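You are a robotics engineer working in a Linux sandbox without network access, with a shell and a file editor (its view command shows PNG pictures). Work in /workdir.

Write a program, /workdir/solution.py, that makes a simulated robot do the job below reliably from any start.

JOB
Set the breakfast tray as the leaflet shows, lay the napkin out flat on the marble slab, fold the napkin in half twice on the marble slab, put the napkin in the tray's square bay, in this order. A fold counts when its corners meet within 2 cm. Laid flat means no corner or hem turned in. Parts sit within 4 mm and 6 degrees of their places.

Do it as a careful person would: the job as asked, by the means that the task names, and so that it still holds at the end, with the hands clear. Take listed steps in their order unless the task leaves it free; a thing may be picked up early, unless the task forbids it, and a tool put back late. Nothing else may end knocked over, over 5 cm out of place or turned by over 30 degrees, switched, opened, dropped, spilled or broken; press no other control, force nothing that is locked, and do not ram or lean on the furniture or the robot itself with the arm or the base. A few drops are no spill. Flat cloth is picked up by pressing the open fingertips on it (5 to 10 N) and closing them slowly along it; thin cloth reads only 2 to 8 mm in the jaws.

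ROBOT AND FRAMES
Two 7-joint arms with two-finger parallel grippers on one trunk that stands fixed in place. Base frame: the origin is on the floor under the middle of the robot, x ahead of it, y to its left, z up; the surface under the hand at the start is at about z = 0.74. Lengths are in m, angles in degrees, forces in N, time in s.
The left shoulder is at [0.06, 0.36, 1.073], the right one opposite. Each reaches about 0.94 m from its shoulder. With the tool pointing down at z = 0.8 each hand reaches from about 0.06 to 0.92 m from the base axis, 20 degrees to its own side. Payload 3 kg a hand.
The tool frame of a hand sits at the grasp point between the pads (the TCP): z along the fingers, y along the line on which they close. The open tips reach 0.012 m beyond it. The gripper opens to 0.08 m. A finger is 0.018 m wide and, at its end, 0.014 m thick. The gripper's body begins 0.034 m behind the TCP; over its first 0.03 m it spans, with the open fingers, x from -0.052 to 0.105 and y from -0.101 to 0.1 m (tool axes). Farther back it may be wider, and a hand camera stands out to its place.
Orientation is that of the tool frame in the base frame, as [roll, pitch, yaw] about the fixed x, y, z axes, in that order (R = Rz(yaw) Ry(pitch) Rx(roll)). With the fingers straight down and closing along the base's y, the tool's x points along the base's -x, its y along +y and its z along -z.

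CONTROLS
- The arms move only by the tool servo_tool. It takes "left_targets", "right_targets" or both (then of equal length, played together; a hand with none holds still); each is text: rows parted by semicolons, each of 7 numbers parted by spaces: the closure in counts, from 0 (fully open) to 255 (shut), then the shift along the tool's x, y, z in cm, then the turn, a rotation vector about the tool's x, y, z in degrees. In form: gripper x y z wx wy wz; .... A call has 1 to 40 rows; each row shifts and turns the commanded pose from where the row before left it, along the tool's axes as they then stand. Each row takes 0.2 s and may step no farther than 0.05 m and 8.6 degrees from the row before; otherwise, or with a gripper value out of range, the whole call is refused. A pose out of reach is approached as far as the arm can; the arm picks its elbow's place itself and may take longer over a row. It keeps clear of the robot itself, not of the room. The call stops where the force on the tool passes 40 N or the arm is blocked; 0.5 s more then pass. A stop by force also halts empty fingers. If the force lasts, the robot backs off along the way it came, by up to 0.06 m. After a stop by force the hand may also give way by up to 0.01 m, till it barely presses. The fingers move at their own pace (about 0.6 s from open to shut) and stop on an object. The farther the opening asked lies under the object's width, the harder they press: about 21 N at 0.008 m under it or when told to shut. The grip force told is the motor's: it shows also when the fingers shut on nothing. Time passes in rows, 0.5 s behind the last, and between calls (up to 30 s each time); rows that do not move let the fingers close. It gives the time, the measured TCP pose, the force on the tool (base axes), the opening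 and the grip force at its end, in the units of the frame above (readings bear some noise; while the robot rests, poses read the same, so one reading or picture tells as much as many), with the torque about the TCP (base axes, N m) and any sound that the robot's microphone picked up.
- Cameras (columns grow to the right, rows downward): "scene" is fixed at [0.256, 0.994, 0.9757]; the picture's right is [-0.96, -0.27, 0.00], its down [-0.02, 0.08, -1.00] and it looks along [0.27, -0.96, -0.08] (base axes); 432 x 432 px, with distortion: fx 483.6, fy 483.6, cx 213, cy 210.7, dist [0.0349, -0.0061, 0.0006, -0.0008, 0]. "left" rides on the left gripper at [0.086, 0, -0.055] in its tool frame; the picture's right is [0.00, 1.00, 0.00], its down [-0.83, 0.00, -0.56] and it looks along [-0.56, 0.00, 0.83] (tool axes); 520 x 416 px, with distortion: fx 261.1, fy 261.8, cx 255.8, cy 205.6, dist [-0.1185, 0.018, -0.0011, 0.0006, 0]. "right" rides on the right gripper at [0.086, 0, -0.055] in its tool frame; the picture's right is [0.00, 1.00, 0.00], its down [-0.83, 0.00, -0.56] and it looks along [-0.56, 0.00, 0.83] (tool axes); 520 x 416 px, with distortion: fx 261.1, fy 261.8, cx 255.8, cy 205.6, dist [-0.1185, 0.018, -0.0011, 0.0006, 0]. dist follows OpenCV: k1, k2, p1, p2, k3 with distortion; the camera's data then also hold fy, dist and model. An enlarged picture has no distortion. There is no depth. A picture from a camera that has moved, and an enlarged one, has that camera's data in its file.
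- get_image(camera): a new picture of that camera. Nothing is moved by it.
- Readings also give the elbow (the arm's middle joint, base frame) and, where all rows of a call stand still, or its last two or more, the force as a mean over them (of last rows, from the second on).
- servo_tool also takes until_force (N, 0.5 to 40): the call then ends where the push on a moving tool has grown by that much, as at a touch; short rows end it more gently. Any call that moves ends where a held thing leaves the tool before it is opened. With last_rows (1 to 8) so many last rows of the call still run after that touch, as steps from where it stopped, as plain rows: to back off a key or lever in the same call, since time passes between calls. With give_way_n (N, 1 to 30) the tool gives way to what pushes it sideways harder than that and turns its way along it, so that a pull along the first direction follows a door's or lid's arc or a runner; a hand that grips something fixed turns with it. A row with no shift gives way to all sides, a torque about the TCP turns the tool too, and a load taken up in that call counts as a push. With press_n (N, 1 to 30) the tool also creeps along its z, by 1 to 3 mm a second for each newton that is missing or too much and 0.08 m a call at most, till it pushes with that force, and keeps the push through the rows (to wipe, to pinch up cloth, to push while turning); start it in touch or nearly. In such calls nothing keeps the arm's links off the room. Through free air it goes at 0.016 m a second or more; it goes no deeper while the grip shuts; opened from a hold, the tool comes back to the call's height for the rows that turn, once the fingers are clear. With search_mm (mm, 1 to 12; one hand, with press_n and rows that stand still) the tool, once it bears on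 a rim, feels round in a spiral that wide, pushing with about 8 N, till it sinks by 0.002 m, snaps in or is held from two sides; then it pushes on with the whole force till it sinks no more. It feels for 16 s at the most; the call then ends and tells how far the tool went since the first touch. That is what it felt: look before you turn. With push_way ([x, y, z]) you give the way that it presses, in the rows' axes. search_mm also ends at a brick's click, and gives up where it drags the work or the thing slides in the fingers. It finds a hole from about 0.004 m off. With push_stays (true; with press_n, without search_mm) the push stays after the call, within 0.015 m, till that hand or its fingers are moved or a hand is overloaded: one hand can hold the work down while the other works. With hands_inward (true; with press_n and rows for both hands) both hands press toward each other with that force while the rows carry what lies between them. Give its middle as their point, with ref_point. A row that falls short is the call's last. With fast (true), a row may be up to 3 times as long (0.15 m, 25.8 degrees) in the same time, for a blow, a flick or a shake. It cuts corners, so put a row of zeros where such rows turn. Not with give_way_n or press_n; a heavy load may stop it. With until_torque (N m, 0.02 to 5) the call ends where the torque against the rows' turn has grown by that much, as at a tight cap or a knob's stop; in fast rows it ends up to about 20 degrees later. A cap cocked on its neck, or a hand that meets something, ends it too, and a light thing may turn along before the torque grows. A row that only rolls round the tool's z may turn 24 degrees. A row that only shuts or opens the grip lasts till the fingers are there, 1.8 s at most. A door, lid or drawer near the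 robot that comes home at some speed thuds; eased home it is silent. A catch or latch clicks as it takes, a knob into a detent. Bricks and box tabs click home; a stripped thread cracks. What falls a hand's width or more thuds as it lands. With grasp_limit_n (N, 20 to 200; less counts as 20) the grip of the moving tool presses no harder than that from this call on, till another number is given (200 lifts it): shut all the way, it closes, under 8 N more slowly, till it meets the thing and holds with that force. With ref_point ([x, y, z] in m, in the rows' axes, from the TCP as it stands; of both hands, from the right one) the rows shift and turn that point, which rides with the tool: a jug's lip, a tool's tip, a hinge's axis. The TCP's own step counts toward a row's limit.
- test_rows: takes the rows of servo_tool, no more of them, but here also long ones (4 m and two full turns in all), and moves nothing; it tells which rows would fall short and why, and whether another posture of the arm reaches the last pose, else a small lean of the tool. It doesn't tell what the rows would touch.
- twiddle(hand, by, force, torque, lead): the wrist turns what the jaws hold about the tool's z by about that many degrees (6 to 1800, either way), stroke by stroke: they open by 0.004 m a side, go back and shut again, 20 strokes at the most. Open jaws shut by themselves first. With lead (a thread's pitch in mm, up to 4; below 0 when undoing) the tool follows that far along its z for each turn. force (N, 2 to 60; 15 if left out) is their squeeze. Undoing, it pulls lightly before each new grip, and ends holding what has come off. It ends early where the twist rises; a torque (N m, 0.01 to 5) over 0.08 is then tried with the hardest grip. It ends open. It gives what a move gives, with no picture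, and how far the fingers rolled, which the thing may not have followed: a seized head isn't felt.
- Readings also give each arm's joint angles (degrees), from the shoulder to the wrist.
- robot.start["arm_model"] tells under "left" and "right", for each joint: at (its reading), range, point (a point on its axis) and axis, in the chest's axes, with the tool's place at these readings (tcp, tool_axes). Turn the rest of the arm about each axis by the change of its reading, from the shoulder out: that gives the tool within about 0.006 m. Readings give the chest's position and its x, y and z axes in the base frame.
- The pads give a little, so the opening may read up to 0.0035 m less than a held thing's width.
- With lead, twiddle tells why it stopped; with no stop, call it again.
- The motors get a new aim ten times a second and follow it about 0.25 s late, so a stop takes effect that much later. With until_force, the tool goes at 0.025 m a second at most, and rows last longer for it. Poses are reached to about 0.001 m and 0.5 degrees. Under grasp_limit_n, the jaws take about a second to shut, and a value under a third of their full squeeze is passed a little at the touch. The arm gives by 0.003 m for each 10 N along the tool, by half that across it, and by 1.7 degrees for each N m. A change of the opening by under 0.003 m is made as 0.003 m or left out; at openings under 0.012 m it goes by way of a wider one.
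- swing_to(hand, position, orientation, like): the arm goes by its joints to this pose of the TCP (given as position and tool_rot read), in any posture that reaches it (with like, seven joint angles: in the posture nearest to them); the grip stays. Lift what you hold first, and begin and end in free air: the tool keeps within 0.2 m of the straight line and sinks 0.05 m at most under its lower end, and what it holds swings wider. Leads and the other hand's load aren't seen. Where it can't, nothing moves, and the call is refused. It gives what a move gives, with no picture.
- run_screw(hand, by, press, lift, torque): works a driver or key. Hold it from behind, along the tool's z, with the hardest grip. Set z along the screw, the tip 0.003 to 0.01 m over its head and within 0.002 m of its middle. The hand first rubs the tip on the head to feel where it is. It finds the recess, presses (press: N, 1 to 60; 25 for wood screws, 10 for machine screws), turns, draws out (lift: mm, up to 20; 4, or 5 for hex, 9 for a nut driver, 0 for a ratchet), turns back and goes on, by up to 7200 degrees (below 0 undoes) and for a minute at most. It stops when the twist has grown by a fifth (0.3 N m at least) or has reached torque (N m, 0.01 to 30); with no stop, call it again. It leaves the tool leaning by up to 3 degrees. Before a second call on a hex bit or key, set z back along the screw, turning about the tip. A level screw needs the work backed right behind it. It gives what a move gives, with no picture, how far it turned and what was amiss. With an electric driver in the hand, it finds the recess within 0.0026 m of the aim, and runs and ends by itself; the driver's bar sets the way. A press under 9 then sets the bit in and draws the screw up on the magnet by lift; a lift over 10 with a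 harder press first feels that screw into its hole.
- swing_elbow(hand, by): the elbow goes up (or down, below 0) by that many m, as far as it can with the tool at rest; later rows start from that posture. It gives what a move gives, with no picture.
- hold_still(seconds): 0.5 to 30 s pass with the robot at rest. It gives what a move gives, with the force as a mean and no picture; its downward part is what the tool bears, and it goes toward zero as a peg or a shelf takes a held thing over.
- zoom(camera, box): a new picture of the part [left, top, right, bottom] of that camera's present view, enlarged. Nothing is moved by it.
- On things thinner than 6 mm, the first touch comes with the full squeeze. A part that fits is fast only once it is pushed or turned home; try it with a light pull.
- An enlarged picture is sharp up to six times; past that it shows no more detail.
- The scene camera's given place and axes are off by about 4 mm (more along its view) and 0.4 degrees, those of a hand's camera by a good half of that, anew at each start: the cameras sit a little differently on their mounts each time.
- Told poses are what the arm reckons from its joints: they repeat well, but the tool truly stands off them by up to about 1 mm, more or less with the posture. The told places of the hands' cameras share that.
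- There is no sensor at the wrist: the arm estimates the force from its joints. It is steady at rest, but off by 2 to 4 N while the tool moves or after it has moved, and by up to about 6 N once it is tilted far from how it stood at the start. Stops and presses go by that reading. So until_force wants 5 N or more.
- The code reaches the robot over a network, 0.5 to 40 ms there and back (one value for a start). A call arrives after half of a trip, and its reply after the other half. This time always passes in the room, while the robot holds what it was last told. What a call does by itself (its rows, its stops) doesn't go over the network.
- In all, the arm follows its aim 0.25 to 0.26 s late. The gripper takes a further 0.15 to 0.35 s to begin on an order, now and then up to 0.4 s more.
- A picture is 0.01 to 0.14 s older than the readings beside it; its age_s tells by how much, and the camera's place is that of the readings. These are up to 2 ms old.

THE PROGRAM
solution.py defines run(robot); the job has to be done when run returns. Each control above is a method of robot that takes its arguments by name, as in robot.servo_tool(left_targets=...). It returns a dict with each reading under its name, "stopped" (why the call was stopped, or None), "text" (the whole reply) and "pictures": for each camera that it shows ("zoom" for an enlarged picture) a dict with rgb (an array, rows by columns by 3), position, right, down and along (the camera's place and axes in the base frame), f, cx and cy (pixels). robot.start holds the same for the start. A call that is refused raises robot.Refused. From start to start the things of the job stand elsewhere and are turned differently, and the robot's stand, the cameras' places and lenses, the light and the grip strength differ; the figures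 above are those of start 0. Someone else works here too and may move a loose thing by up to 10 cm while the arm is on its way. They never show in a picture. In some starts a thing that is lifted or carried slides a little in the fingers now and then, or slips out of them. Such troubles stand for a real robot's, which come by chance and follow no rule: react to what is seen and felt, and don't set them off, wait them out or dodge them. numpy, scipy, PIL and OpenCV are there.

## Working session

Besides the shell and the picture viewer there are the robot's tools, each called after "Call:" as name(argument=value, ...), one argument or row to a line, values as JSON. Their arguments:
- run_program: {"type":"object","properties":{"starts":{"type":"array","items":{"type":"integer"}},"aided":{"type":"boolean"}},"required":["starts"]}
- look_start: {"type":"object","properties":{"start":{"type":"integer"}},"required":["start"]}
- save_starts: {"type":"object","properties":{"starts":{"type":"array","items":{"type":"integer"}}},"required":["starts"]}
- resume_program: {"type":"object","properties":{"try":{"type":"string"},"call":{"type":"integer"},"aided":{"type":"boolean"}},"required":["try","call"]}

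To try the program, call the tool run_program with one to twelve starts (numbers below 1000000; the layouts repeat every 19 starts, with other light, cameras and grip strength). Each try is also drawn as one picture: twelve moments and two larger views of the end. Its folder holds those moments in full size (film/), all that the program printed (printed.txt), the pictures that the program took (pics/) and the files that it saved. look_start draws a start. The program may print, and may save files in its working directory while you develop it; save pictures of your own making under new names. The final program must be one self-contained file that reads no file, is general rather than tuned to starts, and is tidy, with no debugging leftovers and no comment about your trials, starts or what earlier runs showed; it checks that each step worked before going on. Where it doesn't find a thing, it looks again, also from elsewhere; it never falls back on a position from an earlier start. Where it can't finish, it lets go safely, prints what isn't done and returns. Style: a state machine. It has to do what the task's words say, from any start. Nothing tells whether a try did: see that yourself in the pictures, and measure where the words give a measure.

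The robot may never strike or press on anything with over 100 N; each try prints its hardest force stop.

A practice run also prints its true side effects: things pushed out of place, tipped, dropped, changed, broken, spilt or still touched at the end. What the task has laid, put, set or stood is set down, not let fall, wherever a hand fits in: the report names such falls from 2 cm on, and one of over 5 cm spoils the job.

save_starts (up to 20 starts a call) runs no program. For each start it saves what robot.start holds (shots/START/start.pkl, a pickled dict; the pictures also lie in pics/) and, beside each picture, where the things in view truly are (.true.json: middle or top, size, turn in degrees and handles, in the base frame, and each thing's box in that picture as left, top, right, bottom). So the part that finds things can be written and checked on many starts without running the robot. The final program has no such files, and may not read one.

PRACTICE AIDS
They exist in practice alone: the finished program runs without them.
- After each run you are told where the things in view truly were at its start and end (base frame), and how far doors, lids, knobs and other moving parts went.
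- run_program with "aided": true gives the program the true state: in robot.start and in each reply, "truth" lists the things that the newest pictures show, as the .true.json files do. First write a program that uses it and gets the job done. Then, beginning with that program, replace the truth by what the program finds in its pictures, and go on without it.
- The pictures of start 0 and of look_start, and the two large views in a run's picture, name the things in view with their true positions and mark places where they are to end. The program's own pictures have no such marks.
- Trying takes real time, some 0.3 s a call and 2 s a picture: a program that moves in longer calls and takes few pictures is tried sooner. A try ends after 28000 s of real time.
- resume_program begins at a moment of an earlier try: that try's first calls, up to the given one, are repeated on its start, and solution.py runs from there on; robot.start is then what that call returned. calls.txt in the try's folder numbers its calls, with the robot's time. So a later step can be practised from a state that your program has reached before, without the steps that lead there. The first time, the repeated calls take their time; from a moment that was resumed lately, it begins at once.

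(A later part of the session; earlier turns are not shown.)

```bash
cd /workdir && cat src/60_cloth.py src/40_room.py
```

```text
# ---------------------------------------------------------------- finding the napkin

NAPKIN = 0.32
CHECK, BAND, FIRST_BAND = 0.0333, 0.0148, 0.002
CLOTH = TABLE + 0.002
KINDS = ((0, 0), (1, 0), (1, 1), (0, 1))

Corner = collections.namedtuple("Corner", "frame kind score")
Sheet = collections.namedtuple("Sheet", "frame size fill points rim", defaults=(1, None, None))
End = collections.namedtuple("End", "frame width points dyes")


def gingham(points, kind, blur=0.003):
    """How deeply the napkin is dyed at points given from one of its corners; the kind tells which corner it is."""
    along = np.where(kind, NAPKIN - points, points)
    band = np.clip((BAND / 2 - np.abs(wrap(along - FIRST_BAND, CHECK))) / blur + 0.5, 0, 1)
    inside = np.clip((NAPKIN / 2 - np.abs(along - NAPKIN / 2)) / blur + 0.5, 0, 1)
    return np.float32(band.mean(-1) * inside.prod(-1))


def dye_at(view, points, z=CLOTH):
    """What a view shows at these points: 0 for cream or no cloth, 0.5 for pink, 1 for red; and which are in sight."""
    tones, seen = view.tones_at(lift(points, z))
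    return np.float32(np.interp(redness(tones), (0.05, 0.13, 0.35, 0.65), (0, 0.5, 0.5, 1))), seen


def corner_weight(points):
    """How much each point about a corner counts: the cloth by its tip, and more so the bare ground beside it."""
    beyond, within = norm(np.minimum(points, 0)), norm(np.maximum(points, 0))
    ground = (beyond > 0.003) & (beyond < 0.019) & (within < 0.05)
    return np.float32(np.where(ground, 4.0, (beyond <= 0.003) & (within < 0.062)))


def fit_patch(view, points, dyes, weights, frame, shift, turn, z=CLOTH):
    """The frame near the given one at which the view shows these dyes best, and how well, up to 1."""
    step, swivel = min(0.003, shift / 2), np.degrees(1.3 / norm(points).max())
    frames = frames_around(frame, (shift, shift, turn), (step, step, swivel * step))
    while True:
        ahead, left = (unit(frames[:, None, 2] + angle) for angle in (0, 90))
        shown, seen = dye_at(view, frames[:, None, :2] + points[:, :1] * ahead + points[:, 1:] * left, z)
        misfit = np.where(seen, (np.minimum(shown, dyes.max()) - dyes) ** 2, 0.04)
        scores = 1 - misfit @ weights / weights.sum() / 0.07
        frame = frames[scores.argmax()]
        if step < 0.0006:
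            return frame, scores.max()
        step /= 2.5
        steps = np.array([step, step, swivel * step])
        frames = frames_around(frame, 2 * steps, steps)


def fit_corner(view, corner, shift=0.004, turn=8):
    """The corner where the view shows it. One of no kind is just a square end of cloth, of any number of layers."""
    points = make_grid((-0.018, -0.018), (0.068, 0.068), 0.003).reshape(-1, 2)
    points = points[corner_weight(points) > 0]
    weights = corner_weight(points)
    if corner.kind:
        dyes = gingham(points, corner.kind)
    else:
        dyes = np.float32(0.5 * np.clip(points / 0.003 + 0.5, 0, 1).prod(-1))
        weights = np.where(weights > 1, weights, 0.5)
    frame, score = fit_patch(view, points, dyes, weights, corner.frame, shift, turn)
    return Corner(frame, corner.kind, score)


def sheet_corner(sheet, far, hand):
    """The corner of a sheet's rectangle at its far or near end, on that hand's side."""
    signs = np.array([1 if far else -1, SIDE[hand]])
    return Corner(np.append(to_world(sheet.frame, signs * sheet.size / 2), sheet.frame[2] + bearing(-signs) - 45), None, 0)


def find_sheet(view, grid, heading, z=CLOTH):
    """The ground that the napkin covers, with the rectangle round it, turned nearest to that heading; or None."""
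    step = norm(grid[1, 0] - grid[0, 0])
    shown, seen = dye_at(view, grid, z)
    dyed = cv2.morphologyEx(np.uint8((shown > 0.25) & seen), cv2.MORPH_OPEN, np.ones((3, 3)))
    reach = round(0.02 / step)
    disc = cv2.getStructuringElement(cv2.MORPH_ELLIPSE, (2 * reach + 1,) * 2)
    labels, count = ndimage.label(cv2.morphologyEx(np.pad(dyed, reach + 1), cv2.MORPH_CLOSE, disc))
    if not count:
        return None
    covered = ndimage.binary_fill_holes(labels == 1 + np.bincount(labels.ravel())[1:].argmax())
    covered = covered[reach + 1:-reach - 1, reach + 1:-reach - 1]
    points = grid[covered]
    if len(points) * step ** 2 < 0.004:
        return None
    rim = max(cv2.findContours(np.uint8(covered), cv2.RETR_EXTERNAL, cv2.CHAIN_APPROX_NONE)[0], key=len)[::6, 0]
    middle, _, angle = cv2.minAreaRect(np.float32(points))
    frame = np.array([*middle, heading + wrap(angle - heading, 90)])
    size = np.ptp(to_frame(frame, points), axis=0)
    return Sheet(frame, size, len(points) * step ** 2 / np.prod(size + step / 2), points, grid[rim[:, 1], rim[:, 0]])


def end_between(view, left, right, z):
    """The end of the napkin between two places, with the checks behind it, by which it is known again."""
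    frame, width = np.append((left + right) / 2, bearing(left - right) - 90), norm(left - right)
    points = make_grid((0.035, -width / 2 - 0.012), (0.115, width / 2 + 0.012), 0.005).reshape(-1, 2)
    return End(frame, width, points, dye_at(view, to_world(frame, points), z)[0])


def follow_end(view, end, z):
    """That end where the view shows it, near where it should be; or None."""
    frame, score = fit_patch(view, end.points, end.dyes, np.ones(len(end.points)), end.frame, 0.012, 5, z)
    print("  follow", (frame - end.frame) * [1000, 1000, 1], round(score, 2))  #dev
    return end._replace(frame=frame) if score > 0.7 else None


def find_corners(view, low, high):
    """The corners of the napkin that lie open on bare ground within these bounds, the plainest first."""
    grid, around = make_grid(low - 0.072, high + 0.072, 0.002), make_grid((-0.072, -0.072), (0.072, 0.072), 0.002)
    shown, seen = dye_at(view, grid)
    plan = np.float32(np.where(seen, shown, 0.2))
    choices = [(heading, kind) for heading in np.arange(0, 360, 7.5) for kind in KINDS]
    misfits = []
    for heading, kind in choices:
        points = to_frame(np.array([0, 0, heading]), around)
        weights = corner_weight(points)
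        misfits.append(cv2.matchTemplate(plan, gingham(points, kind, 0.005), cv2.TM_SQDIFF,
                                         mask=np.sqrt(weights / weights.sum())))
    least, choice = np.min(misfits, 0), np.argmin(misfits, 0)
    corners = []
    for i, j in np.argwhere((least == ndimage.minimum_filter(least, 21)) & (least < 0.04)):
        heading, kind = choices[choice[i, j]]
        corners.append(fit_corner(view, Corner(np.append(grid[i + 36, j + 36], heading), kind, 0)))
    return sorted(corners, key=lambda corner: -corner.score)


def find_grips(view, sheet):
    """The places to take the napkin by: its open corners, and places on its rim, scored by how like a corner they are."""
    corners = find_corners(view, sheet.points.min(0) - 0.02, sheet.points.max(0) + 0.02)
    grips = [corner for corner in corners if corner.score > 0.9]
    around = [sheet.points[norm(sheet.points - place) < 0.045] for place in sheet.rim]
    usual = np.percentile([len(points) for points in around], 70)
    for place, points in zip(sheet.rim, around):
        likeness = max([0.5] + [c.score - norm(c.frame[:2] - place) for c in corners if norm(c.frame[:2] - place) < 0.03])
        if all(norm(grip.frame[:2] - place) > 0.04 for grip in grips if grip.kind):
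            inward = bearing(points.mean(0) - place)
            grips.append(Corner(np.append(place - 0.005 * unit(inward), inward - 45), None,
                                likeness - 0.75 * max(len(points) / usual - 0.6, 0)))
    return sorted(grips, key=lambda grip: -grip.score)
# ---------------------------------------------------------------- the room and the way through it

def box_skin(x, y, z, gap=0.011):
    ticks = [np.linspace(*side, int(abs(side[1] - side[0]) / gap) + 2) for side in (x, y, z)]
    points = np.stack(np.meshgrid(*ticks, indexing="ij"), -1)
    inner = np.zeros(points.shape[:3], bool)
    inner[1:-1, 1:-1, 1:-1] = True
    return points[~inner]


PALM = np.concatenate([box_skin((-0.027, 0.027), (-0.102, 0.102), (-0.065, -0.034), 0.008),
                       box_skin((-0.033, 0.033), (-0.102, 0.102), (-0.11, -0.065)),
                       box_skin((-0.053, -0.027), (-0.018, 0.018), (-0.085, -0.046), 0.008),
                       box_skin((0.075, 0.112), (-0.015, 0.015), (-0.09, -0.05), 0.008),
                       box_skin((0.03, 0.075), (-0.006, 0.006), (-0.1, -0.068)),
                       box_skin((-0.055, 0.055), (-0.095, 0.095), (-0.16, -0.11), 0.02),
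                       box_skin((-0.06, 0.06), (-0.06, 0.06), (-0.28, -0.16), 0.02)])


def hand_points(opening):
    """The skin of a hand in its tool frame."""
    finger = np.concatenate([box_skin((-0.009, 0.009), (0, 0.015), (-0.01, TIP), 0.008),
                             box_skin((-0.011, 0.011), (0, 0.022), (-0.023, -0.01), 0.008),
                             box_skin((-0.012, 0.012), (0, 0.028), (-0.034, -0.023), 0.008)]) + [0, opening / 2, 0]
    return np.concatenate([PALM, finger, finger * [1, -1, 1]])


def arm_strain(hand, p):
    """Zero where the arm is at ease in this pose; it grows as the arm is stretched or folded, to 1 at its limit."""
    stretch = norm(p[:3] - 0.21 * axes(p)[:, 2] - lift(SHOULDER[hand], 1.073))
    folded = norm(p[:2] - 0.3 * axes(p)[:2, 2] - SHOULDER[hand])
    return max((stretch - 0.72) / 0.08, (0.38 - folded) / 0.13, 0.0)


class Room:
    """Where the things stand, and the heights that a hand has to stay above."""

    CELL = 0.0025
    LOW, HIGH = np.array([0.1, -0.9]), np.array([1.15, 0.9])
    MARGINS = (0.003, 0.006, 0.01, 0.015, 0.022)
    WALL = 0.393

    def __init__(self):
        self.slab = self.tray = self.leaflet = None
        self.parts = {}
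        self.napkin, self.napkin_height = np.zeros((0, 2)), 0.055
        self.busy_hand = np.zeros((0, 3))
        self.grid = make_grid(self.LOW, self.HIGH, self.CELL)
        self.relief = {}

    def on_slab(self, x=0.0, y=0.0):
        return to_world(self.slab, [x, y])

    def cells(self, points):
        index = np.round((points[..., :2] - self.LOW) / self.CELL).astype(int)
        return tuple(np.clip(index[..., i], 0, self.grid.shape[i] - 1) for i in (0, 1))

    def under_leaflet(self, points, margin=0.0):
        x, y = np.moveaxis(to_frame(self.leaflet, points[..., :2]), -1, 0)
        return (x > -margin) & (x < LEAFLET_DEPTH + margin) & (np.abs(y) < LEAFLET_WIDTH / 2 + margin)

    def chart(self, without=()):
        """Draws the heights anew, leaving out the named things."""
        top = np.full(self.grid.shape[:2], TABLE, np.float32)

        def raise_to(where, z):
            np.maximum(top, np.where(where, z, 0), out=top)

        x, y = np.moveaxis(to_frame(self.slab, self.grid), -1, 0)
        beside = (y > 0.475) | (y < -0.49)
        raise_to(beside & (x > -0.2), TABLE + 0.075)
        raise_to(beside & (x > 0.1), np.minimum(TABLE + (x - 0.1) * 1.88, 1.01))
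        x, y = np.moveaxis(to_frame(self.leaflet, self.grid), -1, 0)
        raise_to(self.under_leaflet(self.grid), TABLE + np.minimum(x / LEAFLET_RISE[0], LEAFLET_FACE) * LEAFLET_RISE[2])
        x, y = np.abs(np.moveaxis(to_frame(self.tray, self.grid), -1, 0))
        on_tray = (x < TRAY[0] / 2) & (y < TRAY[1] / 2)
        in_bay = np.abs(to_frame(self.tray, self.grid) - BAY).max(-1) < BAY_SIDE / 2
        raise_to(on_tray, np.where(in_bay, TRAY_FLOOR, DECK))
        raise_to(on_tray & (x > TRAY[0] / 2 - 0.01) & (y < 0.042), 0.773)
        if "napkin" not in without:
            cloth = np.zeros(top.shape, np.uint8)
            cloth[self.cells(self.napkin)] = 1
            raise_to(cv2.dilate(cloth, np.ones((3, 3))) > 0, TABLE + self.napkin_height)
        hand = np.zeros_like(top)
        np.maximum.at(hand, self.cells(self.busy_hand), self.busy_hand[:, 2])
        raise_to(True, cv2.morphologyEx(hand, cv2.MORPH_CLOSE, np.ones((9, 9))))
        for name, (foot, axis) in self.parts.items():
            if name not in without:
                shape = SHAPES[name]
                along = np.linspace(0, shape.height, 12)
                for h, r in zip(along, shape.radius_at(along)):
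                    centre = foot + axis * h
                    patch = tuple(slice(max(i - 13, 0), i + 14) for i in self.cells(centre))
                    disc = norm(self.grid[patch] - centre[:2]) < r + 0.001
                    top[patch] = np.maximum(top[patch], disc * (centre[2] + r * norm(axis[:2])))
        for margin in self.MARGINS:
            size = 2 * round(margin / self.CELL) + 1
            self.relief[margin] = cv2.dilate(top, cv2.getStructuringElement(cv2.MORPH_ELLIPSE, (size, size)))

    def headroom(self, p, skin, margin):
        """How far a hand's skin at this pose is above whatever lies within that margin of it."""
        points = p[:3] + skin @ axes(p).T
        return np.min(points[:, 2] - self.relief[margin][self.cells(points)])

    def off_wall(self, p, skin):
        return self.slab[0] + self.WALL - p[0] - np.max(skin @ axes(p)[0])

    def clearance(self, p, skin):
        """The widest of the margins that the hand keeps at this pose."""
        return next((m for m in self.MARGINS[::-1]
                     if self.off_wall(p, skin) > m and self.headroom(p, skin, m) > min(m, 0.004)), 0.0)

    def routes(self, start, goal, skin, floor):
        """Ways from one pose to another that skim over everything, the lowest and shortest first."""
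        middle = (start + goal) / 2
        vias = [[]] + [[np.append(self.on_slab(x, y), middle[2:])] for x in (-0.17, -0.08, 0.0, 0.08)
                       for y in to_frame(self.slab, middle[:2])[1] + np.array([-0.1, 0.0, 0.1])]
        vias += [[np.append(middle[:2], start[2:])], [np.append(middle[:2], goal[2:])]]
        found = []
        for via in vias:
            track = [start]
            for a, b in zip([start, *via], [*via, goal]):
                n = int(max(norm((b - a)[:2]) / 0.023, norm((b - a)[3:]) / 7)) + 1
                track += list(np.linspace(a, b, n + 1)[1:])
            track = np.array(track)
            gaps = [self.off_wall(p, skin) for p in track]
            if min(gaps) < min(0.015, gaps[0], gaps[-1]) - 0.001:
                continue
            need = np.array([p[2] - self.headroom(p, skin, 0.022) + 0.011 for p in track])
            need = ndimage.maximum_filter1d(np.maximum(need, floor), 3)
            run = np.append(0, np.cumsum(norm(np.diff(track[:, :2], axis=0)) + 1e-4))
            need[[0, -1]] = np.maximum(need[[0, -1]], [start[2], goal[2]])
            track[:, 2] = np.max(need - 0.8 * np.abs(run - run[:, None]), 1)
            if floor > TABLE + 0.11:
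                track[:, 2] = np.maximum(track[:, 2], np.linspace(start[2], goal[2], len(track)))
            cost = np.sum(track[:, 2] - floor + 0.012)
            found.append((cost, [track[0], *track, track[-1], goal] if track[0, 2] > start[2] + 0.004 else [*track[1:], goal]))
        return [path for _, path in sorted(found, key=lambda item: item[0])]


class Cell:
    """The arms in the room: moves that keep clear of things, and looks at them."""

    CRUISE = TABLE + 0.13

    def __init__(self, robot):
        self.arms, self.room = Arms(robot), Room()

    @staticmethod
    def parking(hand):
        return pose((0.42, 0.56 * SIDE[hand]), 1.07, 0)

    def travel(self, hand, goal, skin=None, floor=CRUISE):
        """Takes a hand to the goal over everything charted. False where the arm has no way there."""
        arms = self.arms
        if not wrist_allows(hand, goal):
            return False
        if skin is None:
            skin = hand_points(max(arms.opening(hand), OPEN * (1 - arms.closure[hand] / 255)))
        for path in self.room.routes(arms.aim[hand], goal, skin, floor)[:4]:
            stride, highest = max(3, len(path) // 10), np.argmax([p[2] for p in path])
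            if arms.reaches({hand: path[highest % stride:-1:stride] + [goal]}):
                stopped = arms.move(hand, *path, step=0.03, settle=2)
                if stopped:
                    raise Trouble(f"the {hand} hand was stopped on its way ({stopped})")
                arms.raise_elbow(hand)
                return True
        return False

    def park(self, hand):
        """Takes the hand out of the way and the arm to its usual posture."""
        arms, goal = self.arms, self.parking(hand)
        if norm((arms.aim[hand] - goal)[:3]) > 0.02:
            self.room.chart()
            if not self.travel(hand, goal):
                arms.move(hand, at_height(arms.aim[hand], 1.05))
                arms.swing(hand, goal)
            elif arms.twist(hand) > 30:
                arms.swing(hand, goal)

    @contextlib.contextmanager
    def keeping_off(self, hand):
        """Charts that hand for as long as the other one works beside it."""
        p = self.arms.aim[hand]
        self.room.busy_hand = p[:3] + hand_points(0) @ axes(p).T
        self.room.chart()
        try:
            yield
        finally:
            self.room.busy_hand = np.zeros((0, 3))
            self.room.chart()

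    def view(self, hand, target, distance, yaw, slant):
        """A picture of the target from about that direction, or None where the arm cannot get there."""
        self.park(OTHER[hand])
        self.arms.set_opening(hand, OPEN)
        for nearer, flatter, turn in ((1, 0, 0), (1, 12, 0), (0.85, 20, 0), (0.85, 12, 25), (0.85, 12, -25)):
            p = viewpoint(target, distance * nearer, yaw + turn, slant + flatter)
            if self.room.clearance(p, hand_points(OPEN)) > 0.02 and self.travel(hand, p):
                return self.arms.look(hand)
        return None

    def views(self, hand, *spots):
        """Pictures of slab places, each given as x, y, distance, yaw and slant."""
        views = [self.view(hand, self.room.on_slab(x, y), *way) for x, y, *way in spots]
        return [view for view in views if view]
```

Call:
run_program(
  starts=[0,2,11,15,4,1,3,10,5,6],
  aided=true,
)

```text
start 0: the program ran to its end; ended at 214 s after 73 calls; force stops 0; side effects: none; picture: runs/050_start0/film.png
truly, at the start (base frame, m): blue coffee beaker middle [0.46, 0.215, 0.773], turned 96.0 degrees; small honey pot middle [0.704, 0.304, 0.766], turned 170.0 degrees; yellow egg cup middle [0.799, 0.211, 0.763], turned -121.0 degrees; boiled egg middle [0.585, 0.213, 0.767], turned -59.0 degrees; salt shaker middle [0.571, 0.343, 0.769], turned -16.0 degrees; pepper shaker middle [0.379, 0.354, 0.769], turned -150.0 degrees; green butter pot middle [0.323, 0.207, 0.754], turned -157.0 degrees; napkin middle [0.409, -0.063, 0.755], its own corners [[0.443, -0.031, 0.741], [0.498, -0.092, 0.759], [0.437, -0.183, 0.741], [0.303, 0.031, 0.743]], 33% lying open; marble slab top [0.495, -0.06, 0.74], turned 90.0 degrees; tray's square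 bay top [0.421, -0.406, 0.747], turned -90.0 degrees; wooden egg rest middle [0.46, 0.32, 0.749], turned -90.0 degrees; red feeder roof middle [0.525, 0.5, 0.78], turned 0.0 degrees; breakfast leaflet middle [0.738, -0.061, 0.873], turned -94.0 degrees; fat ball middle [0.355, 0.45, 0.781], turned -90.0 degrees; breakfast tray middle [0.488, -0.406, 0.756], turned -90.0 degrees; fat ball middle [0.355, 0.53, 0.781], turned -90.0 degrees
truly, at the end (base frame, m): blue coffee beaker middle [0.46, 0.215, 0.773], turned 96.0 degrees; small honey pot middle [0.704, 0.304, 0.766], turned 170.0 degrees; yellow egg cup middle [0.799, 0.211, 0.763], turned -121.0 degrees; boiled egg middle [0.585, 0.213, 0.767], turned -59.0 degrees; salt shaker middle [0.571, 0.343, 0.769], turned -16.0 degrees; pepper shaker middle [0.379, 0.354, 0.769], turned -150.0 degrees; green butter pot middle [0.323, 0.207, 0.754], turned -157.0 degrees; napkin middle [0.419, -0.073, 0.755], its own corners [[0.443, -0.032, 0.741], [0.503, -0.087, 0.756], [0.459, -0.191, 0.741], [0.279, -0.061, 0.743]], 29% lying open; tray's square bay top [0.421, -0.406, 0.747], turned -90.0 degrees; breakfast tray middle [0.488, -0.406, 0.756], turned -90.0 degrees; slotted plant pot middle [0.355, -0.61, 0.771], turned -90.0 degrees; cork stopper middle [0.515, -0.603, 0.765], turned -90.0 degrees; clear sight tube middle [0.585, -0.605, 0.774], turned -90.0 degrees; slotted plant pot middle [0.355, -0.693, 0.771], turned -90.0 degrees; fat ball middle [0.355, 0.53, 0.781], turned -90.0 degrees; fat ball middle [0.355, 0.61, 0.781], turned -90.0 degrees

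start 2: the program ran to its end; ended at 189 s after 73 calls; force stops 0; side effects: none; picture: runs/050_start2/film.png
truly, at the start (base frame, m): blue coffee beaker middle [0.672, 0.186, 0.773], turned 3.0 degrees; small honey pot middle [0.627, 0.346, 0.766], turned 31.0 degrees; yellow egg cup middle [0.807, 0.224, 0.763], turned 154.0 degrees; boiled egg middle [0.515, 0.178, 0.767], turned 150.0 degrees; salt shaker middle [0.61, 0.202, 0.769], turned -177.0 degrees; pepper shaker middle [0.435, 0.189, 0.769], turned -88.0 degrees; green butter pot middle [0.377, 0.278, 0.754], turned 22.0 degrees; napkin middle [0.513, -0.109, 0.757], its own corners [[0.552, -0.064, 0.741], [0.596, -0.12, 0.759], [0.563, -0.176, 0.749], [0.392, -0.033, 0.741]], 31% lying open; marble slab top [0.545, -0.06, 0.74], turned 90.0 degrees; tray's square bay top [0.471, -0.406, 0.747], turned -90.0 degrees; wooden egg rest middle [0.51, 0.32, 0.749], turned -90.0 degrees; breakfast tray middle [0.538, -0.406, 0.756], turned -90.0 degrees; fat ball middle [0.405, 0.45, 0.781], turned -90.0 degrees; red feeder roof middle [0.575, 0.5, 0.78], turned 0.0 degrees; fat ball middle [0.405, 0.53, 0.781], turned -90.0 degrees; level float middle [0.49, -0.605, 0.785], turned -90.0 degrees
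truly, at the end (base frame, m): blue coffee beaker middle [0.672, 0.186, 0.773], turned 3.0 degrees; small honey pot middle [0.627, 0.346, 0.766], turned 31.0 degrees; yellow egg cup middle [0.807, 0.224, 0.763], turned 154.0 degrees; boiled egg middle [0.515, 0.178, 0.767], turned 150.0 degrees; salt shaker middle [0.61, 0.202, 0.769], turned -177.0 degrees; pepper shaker middle [0.435, 0.189, 0.769], turned -88.0 degrees; green butter pot middle [0.377, 0.278, 0.754], turned 22.0 degrees; napkin middle [0.513, -0.129, 0.755], its own corners [[0.552, -0.064, 0.741], [0.596, -0.119, 0.76], [0.569, -0.175, 0.745], [0.357, -0.147, 0.741]], 33% lying open; marble slab top [0.545, -0.06, 0.74], turned 90.0 degrees; tray's square bay top [0.471, -0.406, 0.747], turned -90.0 degrees; breakfast tray middle [0.538, -0.406, 0.756], turned -90.0 degrees; level float middle [0.49, -0.605, 0.785], turned -90.0 degrees; slotted plant pot middle [0.405, -0.61, 0.771], turned -90.0 degrees; cork stopper middle [0.565, -0.603, 0.765], turned -90.0 degrees; slotted plant pot middle [0.405, -0.693, 0.771], turned -90.0 degrees; fat ball middle [0.405, 0.53, 0.781], turned -90.0 degrees

start 11: the program ran to its end; ended at 194 s after 73 calls; force stops 0; side effects: none; picture: runs/050_start11/film.png
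truly, at the start (base frame, m): blue coffee beaker middle [0.659, 0.195, 0.773], turned -113.0 degrees; small honey pot middle [0.793, 0.238, 0.766], turned 173.0 degrees; yellow egg cup middle [0.545, 0.133, 0.763], turned 20.0 degrees; boiled egg middle [0.455, 0.139, 0.767], turned -95.0 degrees; salt shaker middle [0.344, 0.288, 0.769], turned -51.0 degrees; pepper shaker middle [0.437, 0.24, 0.769], turned -164.0 degrees; green butter pot middle [0.372, 0.205, 0.754], turned -31.0 degrees; napkin middle [0.489, -0.18, 0.757], its own corners [[0.507, -0.141, 0.741], [0.588, -0.185, 0.768], [0.512, -0.279, 0.741], [0.342, -0.117, 0.741]], 36% lying open; marble slab top [0.545, -0.11, 0.74], turned 90.0 degrees; tray's square bay top [0.471, -0.456, 0.747], turned -90.0 degrees; breakfast tray middle [0.538, -0.456, 0.756], turned -90.0 degrees; wooden egg rest middle [0.51, 0.27, 0.749], turned -90.0 degrees; breakfast leaflet middle [0.834, -0.031, 0.873], turned -91.0 degrees; red feeder roof middle [0.575, 0.45, 0.78], turned 0.0 degrees; level float middle [0.49, -0.655, 0.785], turned -90.0 degrees; slotted plant pot middle [0.405, -0.66, 0.771], turned -90.0 degrees
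truly, at the end (base frame, m): blue coffee beaker middle [0.659, 0.195, 0.773], turned -113.0 degrees; small honey pot middle [0.793, 0.238, 0.766], turned 173.0 degrees; yellow egg cup middle [0.545, 0.133, 0.763], turned 20.0 degrees; boiled egg middle [0.455, 0.139, 0.767], turned -95.0 degrees; salt shaker middle [0.344, 0.288, 0.769], turned -51.0 degrees; pepper shaker middle [0.437, 0.24, 0.769], turned -164.0 degrees; green butter pot middle [0.372, 0.205, 0.754], turned -31.0 degrees; napkin middle [0.496, -0.203, 0.755], its own corners [[0.51, -0.148, 0.741], [0.594, -0.186, 0.757], [0.525, -0.288, 0.742], [0.337, -0.213, 0.741]], 36% lying open; marble slab top [0.545, -0.11, 0.74], turned 90.0 degrees; tray's square bay top [0.471, -0.456, 0.747], turned -90.0 degrees; breakfast tray middle [0.538, -0.456, 0.756], turned -90.0 degrees; slotted plant pot middle [0.405, -0.66, 0.771], turned -90.0 degrees; slotted plant pot middle [0.405, -0.743, 0.771], turned -90.0 degrees; fat ball middle [0.405, 0.56, 0.781], turned -90.0 degrees; short roof peg middle [0.4, 0.647, 0.767], turned -90.0 degrees; short roof peg middle [0.445, 0.647, 0.767], turned -90.0 degrees

start 15: the program ran to its end; ended at 188 s after 73 calls; force stops 0; side effects: none; picture: runs/050_start15/film.png
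truly, at the start (base frame, m): blue coffee beaker middle [0.661, 0.289, 0.773], turned -142.0 degrees; small honey pot middle [0.759, 0.391, 0.766], turned 10.0 degrees; yellow egg cup middle [0.574, 0.337, 0.763], turned -82.0 degrees; boiled egg middle [0.626, 0.428, 0.767], turned 114.0 degrees; salt shaker middle [0.39, 0.299, 0.769], turned 5.0 degrees; pepper shaker middle [0.396, 0.397, 0.769], turned -24.0 degrees; green butter pot middle [0.471, 0.315, 0.754], turned -175.0 degrees; napkin middle [0.533, 0.043, 0.756], its own corners [[0.548, 0.079, 0.741], [0.623, 0.043, 0.746], [0.57, -0.077, 0.741], [0.401, 0.103, 0.742]], 35% lying open; marble slab top [0.545, 0.04, 0.74], turned 90.0 degrees; tray's square bay top [0.471, -0.306, 0.747], turned -90.0 degrees; wooden egg rest middle [0.51, 0.42, 0.749], turned -90.0 degrees; breakfast leaflet middle [0.821, 0.035, 0.873], turned -88.0 degrees; breakfast tray middle [0.538, -0.306, 0.756], turned -90.0 degrees; red feeder roof middle [0.575, 0.6, 0.78], turned 0.0 degrees; fat ball middle [0.405, 0.55, 0.781], turned -90.0 degrees
truly, at the end (base frame, m): blue coffee beaker middle [0.661, 0.289, 0.773], turned -142.0 degrees; small honey pot middle [0.759, 0.391, 0.766], turned 10.0 degrees; yellow egg cup middle [0.574, 0.337, 0.763], turned -82.0 degrees; boiled egg middle [0.626, 0.428, 0.767], turned 114.0 degrees; salt shaker middle [0.39, 0.299, 0.769], turned 5.0 degrees; pepper shaker middle [0.396, 0.397, 0.769], turned -24.0 degrees; green butter pot middle [0.471, 0.315, 0.754], turned -175.0 degrees; napkin middle [0.536, 0.043, 0.754], its own corners [[0.548, 0.079, 0.741], [0.624, 0.043, 0.744], [0.568, -0.079, 0.741], [0.4, 0.098, 0.742]], 35% lying open; marble slab top [0.545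, 0.04, 0.74], turned 90.0 degrees; tray's square bay top [0.471, -0.306, 0.747], turned -90.0 degrees; breakfast tray middle [0.538, -0.306, 0.756], turned -90.0 degrees; slotted plant pot middle [0.405, -0.51, 0.771], turned -90.0 degrees; clear sight tube middle [0.635, -0.505, 0.774], turned -90.0 degrees; slotted plant pot middle [0.405, -0.593, 0.771], turned -90.0 degrees; fat ball middle [0.405, 0.55, 0.781], turned -90.0 degrees; fat ball middle [0.405, 0.63, 0.781], turned -90.0 degrees

start 4: the program ran to its end; ended at 181 s after 71 calls; force stops 0; side effects: none; picture: runs/050_start4/film.png
truly, at the start (base frame, m): blue coffee beaker middle [0.742, 0.414, 0.773], turned -73.0 degrees; small honey pot middle [0.644, 0.435, 0.766], turned 94.0 degrees; yellow egg cup middle [0.421, 0.345, 0.763], turned 30.0 degrees; boiled egg middle [0.739, 0.501, 0.767], turned 53.0 degrees; salt shaker middle [0.387, 0.495, 0.769], turned -3.0 degrees; pepper shaker middle [0.602, 0.37, 0.769], turned 33.0 degrees; green butter pot middle [0.365, 0.44, 0.754], turned 70.0 degrees; napkin middle [0.522, 0.062, 0.757], its own corners [[0.542, 0.096, 0.741], [0.621, 0.05, 0.767], [0.554, -0.043, 0.741], [0.385, 0.116, 0.741]], 37% lying open; tray's square bay top [0.471, -0.256, 0.747], turned -90.0 degrees; wooden egg rest middle [0.51, 0.47, 0.749], turned -90.0 degrees; fat ball middle [0.405, 0.6, 0.781], turned -90.0 degrees; breakfast tray middle [0.538, -0.256, 0.756], turned -90.0 degrees
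truly, at the end (base frame, m): blue coffee beaker middle [0.742, 0.414, 0.773], turned -73.0 degrees; small honey pot middle [0.644, 0.435, 0.766], turned 94.0 degrees; yellow egg cup middle [0.421, 0.345, 0.763], turned 30.0 degrees; boiled egg middle [0.739, 0.501, 0.767], turned 53.0 degrees; salt shaker middle [0.387, 0.495, 0.769], turned -3.0 degrees; pepper shaker middle [0.602, 0.37, 0.769], turned 33.0 degrees; green butter pot middle [0.365, 0.44, 0.754], turned 70.0 degrees; napkin middle [0.523, 0.061, 0.756], its own corners [[0.542, 0.096, 0.741], [0.621, 0.05, 0.768], [0.554, -0.043, 0.741], [0.384, 0.118, 0.741]], 38% lying open; tray's square bay top [0.471, -0.256, 0.747], turned -90.0 degrees; breakfast tray middle [0.538, -0.256, 0.756], turned -90.0 degrees; slotted plant pot middle [0.405, -0.46, 0.771], turned -90.0 degrees; clear sight tube middle [0.635, -0.455, 0.774], turned -90.0 degrees; slotted plant pot middle [0.405, -0.543, 0.771], turned -90.0 degrees; fat ball middle [0.405, 0.6, 0.781], turned -90.0 degrees; fat ball middle [0.405, 0.68, 0.781], turned -90.0 degrees; slotted plant pot middle [0.405, -0.626, 0.771], turned -90.0 degrees

start 1: the program ran to its end; ended at 188 s after 73 calls; force stops 0; side effects: none; picture: runs/050_start1/film.png
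truly, at the start (base frame, m): blue coffee beaker middle [0.672, 0.2, 0.773], turned -5.0 degrees; small honey pot middle [0.672, 0.307, 0.766], turned 75.0 degrees; yellow egg cup middle [0.588, 0.185, 0.763], turned -89.0 degrees; boiled egg middle [0.45, 0.362, 0.767], turned 161.0 degrees; salt shaker middle [0.512, 0.217, 0.769], turned 134.0 degrees; pepper shaker middle [0.744, 0.307, 0.769], turned 138.0 degrees; green butter pot middle [0.451, 0.226, 0.754], turned -135.0 degrees; napkin middle [0.537, -0.094, 0.753], its own corners [[0.565, -0.07, 0.74], [0.629, -0.139, 0.75], [0.541, -0.24, 0.741], [0.404, -0.033, 0.742]], 35% lying open; marble slab top [0.595, -0.06, 0.74], turned 90.0 degrees; tray's square bay top [0.521, -0.406, 0.747], turned -90.0 degrees; breakfast tray middle [0.588, -0.406, 0.756], turned -90.0 degrees; wooden egg rest middle [0.56, 0.32, 0.749], turned -90.0 degrees; cork stopper middle [0.615, -0.603, 0.765], turned -90.0 degrees; level float middle [0.54, -0.605, 0.785], turned -90.0 degrees; breakfast leaflet middle [0.821, -0.058, 0.873], turned -88.0 degrees; clear sight tube middle [0.685, -0.605, 0.774], turned -90.0 degrees
truly, at the end (base frame, m): blue coffee beaker middle [0.672, 0.2, 0.773], turned -5.0 degrees; small honey pot middle [0.672, 0.307, 0.766], turned 75.0 degrees; yellow egg cup middle [0.588, 0.185, 0.763], turned -89.0 degrees; boiled egg middle [0.45, 0.362, 0.767], turned 161.0 degrees; salt shaker middle [0.512, 0.217, 0.769], turned 134.0 degrees; pepper shaker middle [0.744, 0.307, 0.769], turned 138.0 degrees; green butter pot middle [0.451, 0.226, 0.754], turned -135.0 degrees; napkin middle [0.538, -0.094, 0.752], its own corners [[0.565, -0.069, 0.74], [0.631, -0.136, 0.751], [0.541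, -0.24, 0.741], [0.402, -0.035, 0.743]], 35% lying open; marble slab top [0.595, -0.06, 0.74], turned 90.0 degrees; tray's square bay top [0.521, -0.406, 0.747], turned -90.0 degrees; breakfast tray middle [0.588, -0.406, 0.756], turned -90.0 degrees; slotted plant pot middle [0.455, -0.61, 0.771], turned -90.0 degrees; clear sight tube middle [0.685, -0.605, 0.774], turned -90.0 degrees; slotted plant pot middle [0.455, -0.693, 0.771], turned -90.0 degrees; fat ball middle [0.455, 0.53, 0.781], turned -90.0 degrees; fat ball middle [0.455, 0.61, 0.781], turned -90.0 degrees

start 3: the program ran to its end; ended at 7 s after 3 calls; force stops 0; side effects: none; picture: runs/050_start3/film.png
truly, at the start (base frame, m): blue coffee beaker middle [0.788, 0.339, 0.773], turned 45.0 degrees; small honey pot middle [0.689, 0.232, 0.766], turned 94.0 degrees; yellow egg cup middle [0.587, 0.296, 0.763], turned -83.0 degrees; boiled egg middle [0.428, 0.276, 0.767], turned 45.0 degrees; salt shaker middle [0.414, 0.415, 0.769], turned 1.0 degrees; pepper shaker middle [0.497, 0.419, 0.769], turned -18.0 degrees; green butter pot middle [0.529, 0.227, 0.754], turned 25.0 degrees; napkin middle [0.565, 0.051, 0.757], its own corners [[0.599, 0.079, 0.74], [0.652, 0.034, 0.771], [0.554, -0.026, 0.741], [0.473, 0.147, 0.742]], 33% lying open; marble slab top [0.595, -0.01, 0.74], turned 90.0 degrees; tray's square bay top [0.521, -0.356, 0.747], turned -90.0 degrees; breakfast tray middle [0.588, -0.356, 0.756], turned -90.0 degrees; wooden egg rest middle [0.56, 0.37, 0.749], turned -90.0 degrees; fat ball middle [0.455, 0.5, 0.781], turned -90.0 degrees; breakfast leaflet middle [0.854, -0.005, 0.873], turned -91.0 degrees; red feeder roof middle [0.625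, 0.55, 0.78], turned 0.0 degrees; fat ball middle [0.455, 0.58, 0.781], turned -90.0 degrees
truly, at the end (base frame, m): blue coffee beaker middle [0.788, 0.339, 0.773], turned 45.0 degrees; small honey pot middle [0.689, 0.232, 0.766], turned 94.0 degrees; yellow egg cup middle [0.587, 0.296, 0.763], turned -83.0 degrees; boiled egg middle [0.428, 0.276, 0.767], turned 45.0 degrees; salt shaker middle [0.414, 0.415, 0.769], turned 1.0 degrees; pepper shaker middle [0.497, 0.419, 0.769], turned -18.0 degrees; green butter pot middle [0.529, 0.227, 0.754], turned 25.0 degrees; napkin middle [0.565, 0.051, 0.757], its own corners [[0.599, 0.079, 0.74], [0.652, 0.034, 0.771], [0.554, -0.026, 0.741], [0.473, 0.147, 0.742]], 33% lying open; tray's square bay top [0.521, -0.356, 0.747], turned -90.0 degrees; fat ball middle [0.455, 0.58, 0.781], turned -90.0 degrees; fat ball middle [0.455, 0.5, 0.781], turned -90.0 degrees; fat ball middle [0.455, 0.66, 0.781], turned -90.0 degrees; short roof peg middle [0.45, 0.747, 0.767], turned -90.0 degrees; red feeder roof middle [0.625, 0.55, 0.78], turned 0.0 degrees; wooden egg rest middle [0.56, 0.37, 0.749], turned -90.0 degrees

start 10: the program ran to its end; ended at 183 s after 73 calls; force stops 0; side effects: none; picture: runs/050_start10/film.png
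truly, at the start (base frame, m): blue coffee beaker middle [0.683, 0.288, 0.773], turned -123.0 degrees; small honey pot middle [0.837, 0.403, 0.766], turned -150.0 degrees; yellow egg cup middle [0.565, 0.287, 0.763], turned -112.0 degrees; boiled egg middle [0.578, 0.421, 0.772], turned -108.0 degrees; salt shaker middle [0.663, 0.413, 0.769], turned 47.0 degrees; pepper shaker middle [0.763, 0.352, 0.769], turned 172.0 degrees; green butter pot middle [0.411, 0.303, 0.754], turned -161.0 degrees; napkin middle [0.606, 0.014, 0.755], its own corners [[0.626, 0.041, 0.741], [0.688, -0.016, 0.741], [0.604, -0.111, 0.741], [0.472, 0.086, 0.741]], 37% lying open; marble slab top [0.595, 0.04, 0.74], turned 90.0 degrees; tray's square bay top [0.521, -0.306, 0.747], turned -90.0 degrees; breakfast tray middle [0.588, -0.306, 0.756], turned -90.0 degrees; wooden egg rest middle [0.578, 0.421, 0.749], turned -108.0 degrees; fat ball middle [0.455, 0.55, 0.781], turned -90.0 degrees; red feeder roof middle [0.625, 0.6, 0.78], turned 0.0 degrees; cork stopper middle [0.615, -0.503, 0.765], turned -90.0 degrees; clear sight tube middle [0.685, -0.505, 0.774], turned -90.0 degrees
truly, at the end (base frame, m): blue coffee beaker middle [0.683, 0.288, 0.773], turned -123.0 degrees; small honey pot middle [0.837, 0.403, 0.766], turned -150.0 degrees; yellow egg cup middle [0.565, 0.287, 0.763], turned -112.0 degrees; boiled egg middle [0.578, 0.421, 0.772], turned -108.0 degrees; salt shaker middle [0.663, 0.413, 0.769], turned 47.0 degrees; pepper shaker middle [0.763, 0.352, 0.769], turned 172.0 degrees; green butter pot middle [0.411, 0.303, 0.754], turned -161.0 degrees; napkin middle [0.608, 0.014, 0.754], its own corners [[0.626, 0.042, 0.741], [0.688, -0.017, 0.741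], [0.604, -0.111, 0.741], [0.471, 0.084, 0.741]], 37% lying open; marble slab top [0.595, 0.04, 0.74], turned 90.0 degrees; tray's square bay top [0.521, -0.306, 0.747], turned -90.0 degrees; breakfast tray middle [0.588, -0.306, 0.756], turned -90.0 degrees; slotted plant pot middle [0.455, -0.51, 0.771], turned -90.0 degrees; clear sight tube middle [0.685, -0.505, 0.774], turned -90.0 degrees; slotted plant pot middle [0.455, -0.593, 0.771], turned -90.0 degrees; fat ball middle [0.455, 0.55, 0.781], turned -90.0 degrees; fat ball middle [0.455, 0.63, 0.781], turned -90.0 degrees

start 5: the program ran to its end; ended at 182 s after 73 calls; force stops 0; side effects: none; picture: runs/050_start5/film.png
truly, at the start (base frame, m): blue coffee beaker middle [0.81, 0.248, 0.773], turned 38.0 degrees; small honey pot middle [0.751, 0.333, 0.766], turned -120.0 degrees; yellow egg cup middle [0.634, 0.227, 0.763], turned -93.0 degrees; boiled egg middle [0.71, 0.234, 0.767], turned -140.0 degrees; salt shaker middle [0.544, 0.224, 0.769], turned 178.0 degrees; pepper shaker middle [0.489, 0.233, 0.769], turned -145.0 degrees; napkin middle [0.638, -0.044, 0.756], its own corners [[0.654, -0.016, 0.741], [0.733, -0.039, 0.743], [0.705, -0.144, 0.742], [0.497, 0.008, 0.741]], 34% lying open; marble slab top [0.645, -0.06, 0.74], turned 90.0 degrees; tray's square bay top [0.571, -0.406, 0.747], turned -90.0 degrees; short roof peg middle [0.5, 0.697, 0.767], turned -90.0 degrees; short roof peg middle [0.545, 0.697, 0.767], turned -90.0 degrees; fat ball middle [0.505, 0.61, 0.781], turned -90.0 degrees; fat ball middle [0.505, 0.53, 0.781], turned -90.0 degrees; joinery board middle [0.63, 0.775, 0.759], turned -90.0 degrees; feeder floor middle [0.685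, 0.775, 0.776], turned -90.0 degrees; fat ball middle [0.505, 0.45, 0.781], turned -90.0 degrees
truly, at the end (base frame, m): blue coffee beaker middle [0.81, 0.248, 0.773], turned 38.0 degrees; small honey pot middle [0.751, 0.333, 0.766], turned -120.0 degrees; yellow egg cup middle [0.634, 0.227, 0.763], turned -93.0 degrees; boiled egg middle [0.71, 0.234, 0.767], turned -140.0 degrees; salt shaker middle [0.544, 0.224, 0.769], turned 178.0 degrees; pepper shaker middle [0.489, 0.233, 0.769], turned -145.0 degrees; green butter pot middle [0.444, 0.177, 0.754], turned 81.0 degrees; napkin middle [0.639, -0.044, 0.754], its own corners [[0.654, -0.015, 0.741], [0.732, -0.038, 0.742], [0.706, -0.15, 0.743], [0.497, 0.008, 0.741]], 35% lying open; tray's square bay top [0.571, -0.406, 0.747], turned -90.0 degrees; breakfast tray middle [0.638, -0.406, 0.756], turned -90.0 degrees; level float middle [0.59, -0.605, 0.785], turned -90.0 degrees; slotted plant pot middle [0.505, -0.61, 0.771], turned -90.0 degrees; cork stopper middle [0.665, -0.603, 0.765], turned -90.0 degrees; clear sight tube middle [0.735, -0.605, 0.774], turned -90.0 degrees; slotted plant pot middle [0.505, -0.693, 0.771], turned -90.0 degrees; fat ball middle [0.505, 0.53, 0.781], turned -90.0 degrees

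start 6: the program ran to its end; ended at 187 s after 73 calls; force stops 0; side effects: none; picture: runs/050_start6/film.png
truly, at the start (base frame, m): blue coffee beaker middle [0.737, 0.303, 0.773], turned 149.0 degrees; small honey pot middle [0.827, 0.339, 0.766], turned 22.0 degrees; yellow egg cup middle [0.624, 0.276, 0.763], turned 163.0 degrees; boiled egg middle [0.533, 0.246, 0.767], turned 13.0 degrees; salt shaker middle [0.69, 0.406, 0.769], turned -18.0 degrees; pepper shaker middle [0.488, 0.316, 0.769], turned 83.0 degrees; green butter pot middle [0.478, 0.37, 0.754], turned 176.0 degrees; napkin middle [0.621, -0.012, 0.755], its own corners [[0.653, 0.0, 0.741], [0.675, -0.08, 0.741], [0.563, -0.175, 0.741], [0.544, 0.111, 0.741]], 40% lying open; marble slab top [0.645, -0.01, 0.74], turned 90.0 degrees; tray's square bay top [0.571, -0.356, 0.747], turned -90.0 degrees; fat ball middle [0.505, 0.66, 0.781], turned -90.0 degrees; fat ball middle [0.505, 0.58, 0.781], turned -90.0 degrees; breakfast tray middle [0.638, -0.356, 0.756], turned -90.0 degrees; short roof peg middle [0.5, 0.747, 0.767], turned -90.0 degrees; short roof peg middle [0.545, 0.747, 0.767], turned -90.0 degrees; fat ball middle [0.505, 0.5, 0.781], turned -90.0 degrees
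truly, at the end (base frame, m): blue coffee beaker middle [0.737, 0.303, 0.773], turned 149.0 degrees; small honey pot middle [0.827, 0.339, 0.766], turned 22.0 degrees; yellow egg cup middle [0.624, 0.276, 0.763], turned 163.0 degrees; boiled egg middle [0.533, 0.246, 0.767], turned 13.0 degrees; salt shaker middle [0.69, 0.406, 0.769], turned -18.0 degrees; pepper shaker middle [0.488, 0.316, 0.769], turned 83.0 degrees; green butter pot middle [0.478, 0.37, 0.754], turned 176.0 degrees; napkin middle [0.621, -0.012, 0.755], its own corners [[0.653, 0.0, 0.741], [0.675, -0.08, 0.741], [0.563, -0.175, 0.741], [0.544, 0.111, 0.741]], 40% lying open; marble slab top [0.645, -0.01, 0.74], turned 90.0 degrees; tray's square bay top [0.571, -0.356, 0.747], turned -90.0 degrees; breakfast tray middle [0.638, -0.356, 0.756], turned -90.0 degrees; slotted plant pot middle [0.505, -0.56, 0.771], turned -90.0 degrees; cork stopper middle [0.665, -0.553, 0.765], turned -90.0 degrees; clear sight tube middle [0.735, -0.555, 0.774], turned -90.0 degrees; fat ball middle [0.505, 0.58, 0.781], turned -90.0 degrees; fat ball middle [0.505, 0.5, 0.781], turned -90.0 degrees
```

```bash
cd /workdir && for s in 0 2 11 15 4 1 10 5 6; do echo "=== $s"; grep -v SWING runs/050_start$s/log.txt | grep -E "^S |CASE|FAIL" | cut -c1-200; done; cat runs/050_start3/printed.txt | tail -5
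```

```text
=== 0
S [ 0.495 -0.06   0.   ]
CASE 0.39 0.13 0.145 fold
  fold FAIL [  8  20  19 141 -17  21 -49] [  40   34  -18  113 -163  -33  101] ['joint 5, 6 at its end (1 is at the shoulder)']
CASE 0.39 0.13 0.145 hang
CASE 0.39 0.13 0.065 fold
CASE 0.39 0.13 0 stow
CASE 0.42 0.1 0.145 fold
  fold FAIL [  8  20  18 141 -16  21 -50] [  41   34  -19  113 -163  -32  102] ['joint 5, 6 at its end (1 is at the shoulder)']
CASE 0.42 0.1 0.145 hang
CASE 0.42 0.1 0.065 fold
CASE 0.42 0.1 0 stow
=== 2
S [ 0.545 -0.06   0.   ]
CASE 0.39 0.13 0.145 fold
CASE 0.39 0.13 0.145 hang
CASE 0.39 0.13 0.065 fold
CASE 0.39 0.13 0 stow
CASE 0.42 0.1 0.145 fold
CASE 0.42 0.1 0.145 hang
CASE 0.42 0.1 0.065 fold
CASE 0.42 0.1 0 stow
=== 11
S [ 0.545 -0.11   0.   ]
CASE 0.39 0.13 0.145 fold
CASE 0.39 0.13 0.145 hang
CASE 0.39 0.13 0.065 fold
CASE 0.39 0.13 0 stow
CASE 0.42 0.1 0.145 fold
CASE 0.42 0.1 0.145 hang
CASE 0.42 0.1 0.065 fold
CASE 0.42 0.1 0 stow
=== 15
S [0.545 0.04  0.   ]
CASE 0.39 0.13 0.145 fold
CASE 0.39 0.13 0.145 hang
CASE 0.39 0.13 0.065 fold
CASE 0.39 0.13 0 stow
CASE 0.42 0.1 0.145 fold
CASE 0.42 0.1 0.145 hang
CASE 0.42 0.1 0.065 fold
CASE 0.42 0.1 0 stow
=== 4
S [0.545 0.09  0.   ]
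CASE 0.39 0.13 0.145 fold
  fold FAIL [-153  -34  162  111 -163  -33   89] [  8  31  26 123 -25  31 -39] ['joint 3, 5, 6 at its end (1 is at the shoulder)']
CASE 0.39 0.13 0.145 hang
  lift FAIL [ -28  -23   41  141 -164  -33   92] [ 27 -19  19 147 -20  35 -29] ['joint 5, 6 at its end (1 is at the shoulder)']
CASE 0.39 0.13 0.065 fold
CASE 0.39 0.13 0 stow
CASE 0.42 0.1 0.145 fold
  fold FAIL [-153  -34  163  111 -164  -32   89] [ 20  29  13 123 -13  30 -47] ['joint 3, 5, 6 at its end (1 is at the shoulder)']
CASE 0.42 0.1 0.145 hang
  lift FAIL [ -28  -23   41  141 -163  -33   92] [ 52 -18  -6 147 -32  38 -21] ['joint 5, 6 at its end (1 is at the shoulder)']
CASE 0.42 0.1 0.065 fold
CASE 0.42 0.1 0 stow
=== 1
S [ 0.595 -0.06   0.   ]
CASE 0.39 0.13 0.145 fold
CASE 0.39 0.13 0.145 hang
CASE 0.39 0.13 0.065 fold
CASE 0.39 0.13 0 stow
CASE 0.42 0.1 0.145 fold
CASE 0.42 0.1 0.145 hang
CASE 0.42 0.1 0.065 fold
CASE 0.42 0.1 0 stow
=== 10
S [0.595 0.04  0.   ]
CASE 0.39 0.13 0.145 fold
CASE 0.39 0.13 0.145 hang
CASE 0.39 0.13 0.065 fold
CASE 0.39 0.13 0 stow
CASE 0.42 0.1 0.145 fold
CASE 0.42 0.1 0.145 hang
CASE 0.42 0.1 0.065 fold
CASE 0.42 0.1 0 stow
=== 5
S [ 0.645 -0.06   0.   ]
CASE 0.39 0.13 0.145 fold
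CASE 0.39 0.13 0.145 hang
CASE 0.39 0.13 0.065 fold
CASE 0.39 0.13 0 stow
CASE 0.42 0.1 0.145 fold
CASE 0.42 0.1 0.145 hang
CASE 0.42 0.1 0.065 fold
CASE 0.42 0.1 0 stow
=== 6
S [ 0.645 -0.01   0.   ]
CASE 0.39 0.13 0.145 fold
CASE 0.39 0.13 0.145 hang
CASE 0.39 0.13 0.065 fold
CASE 0.39 0.13 0 stow
CASE 0.42 0.1 0.145 fold
CASE 0.42 0.1 0.145 hang
CASE 0.42 0.1 0.065 fold
CASE 0.42 0.1 0 stow
```

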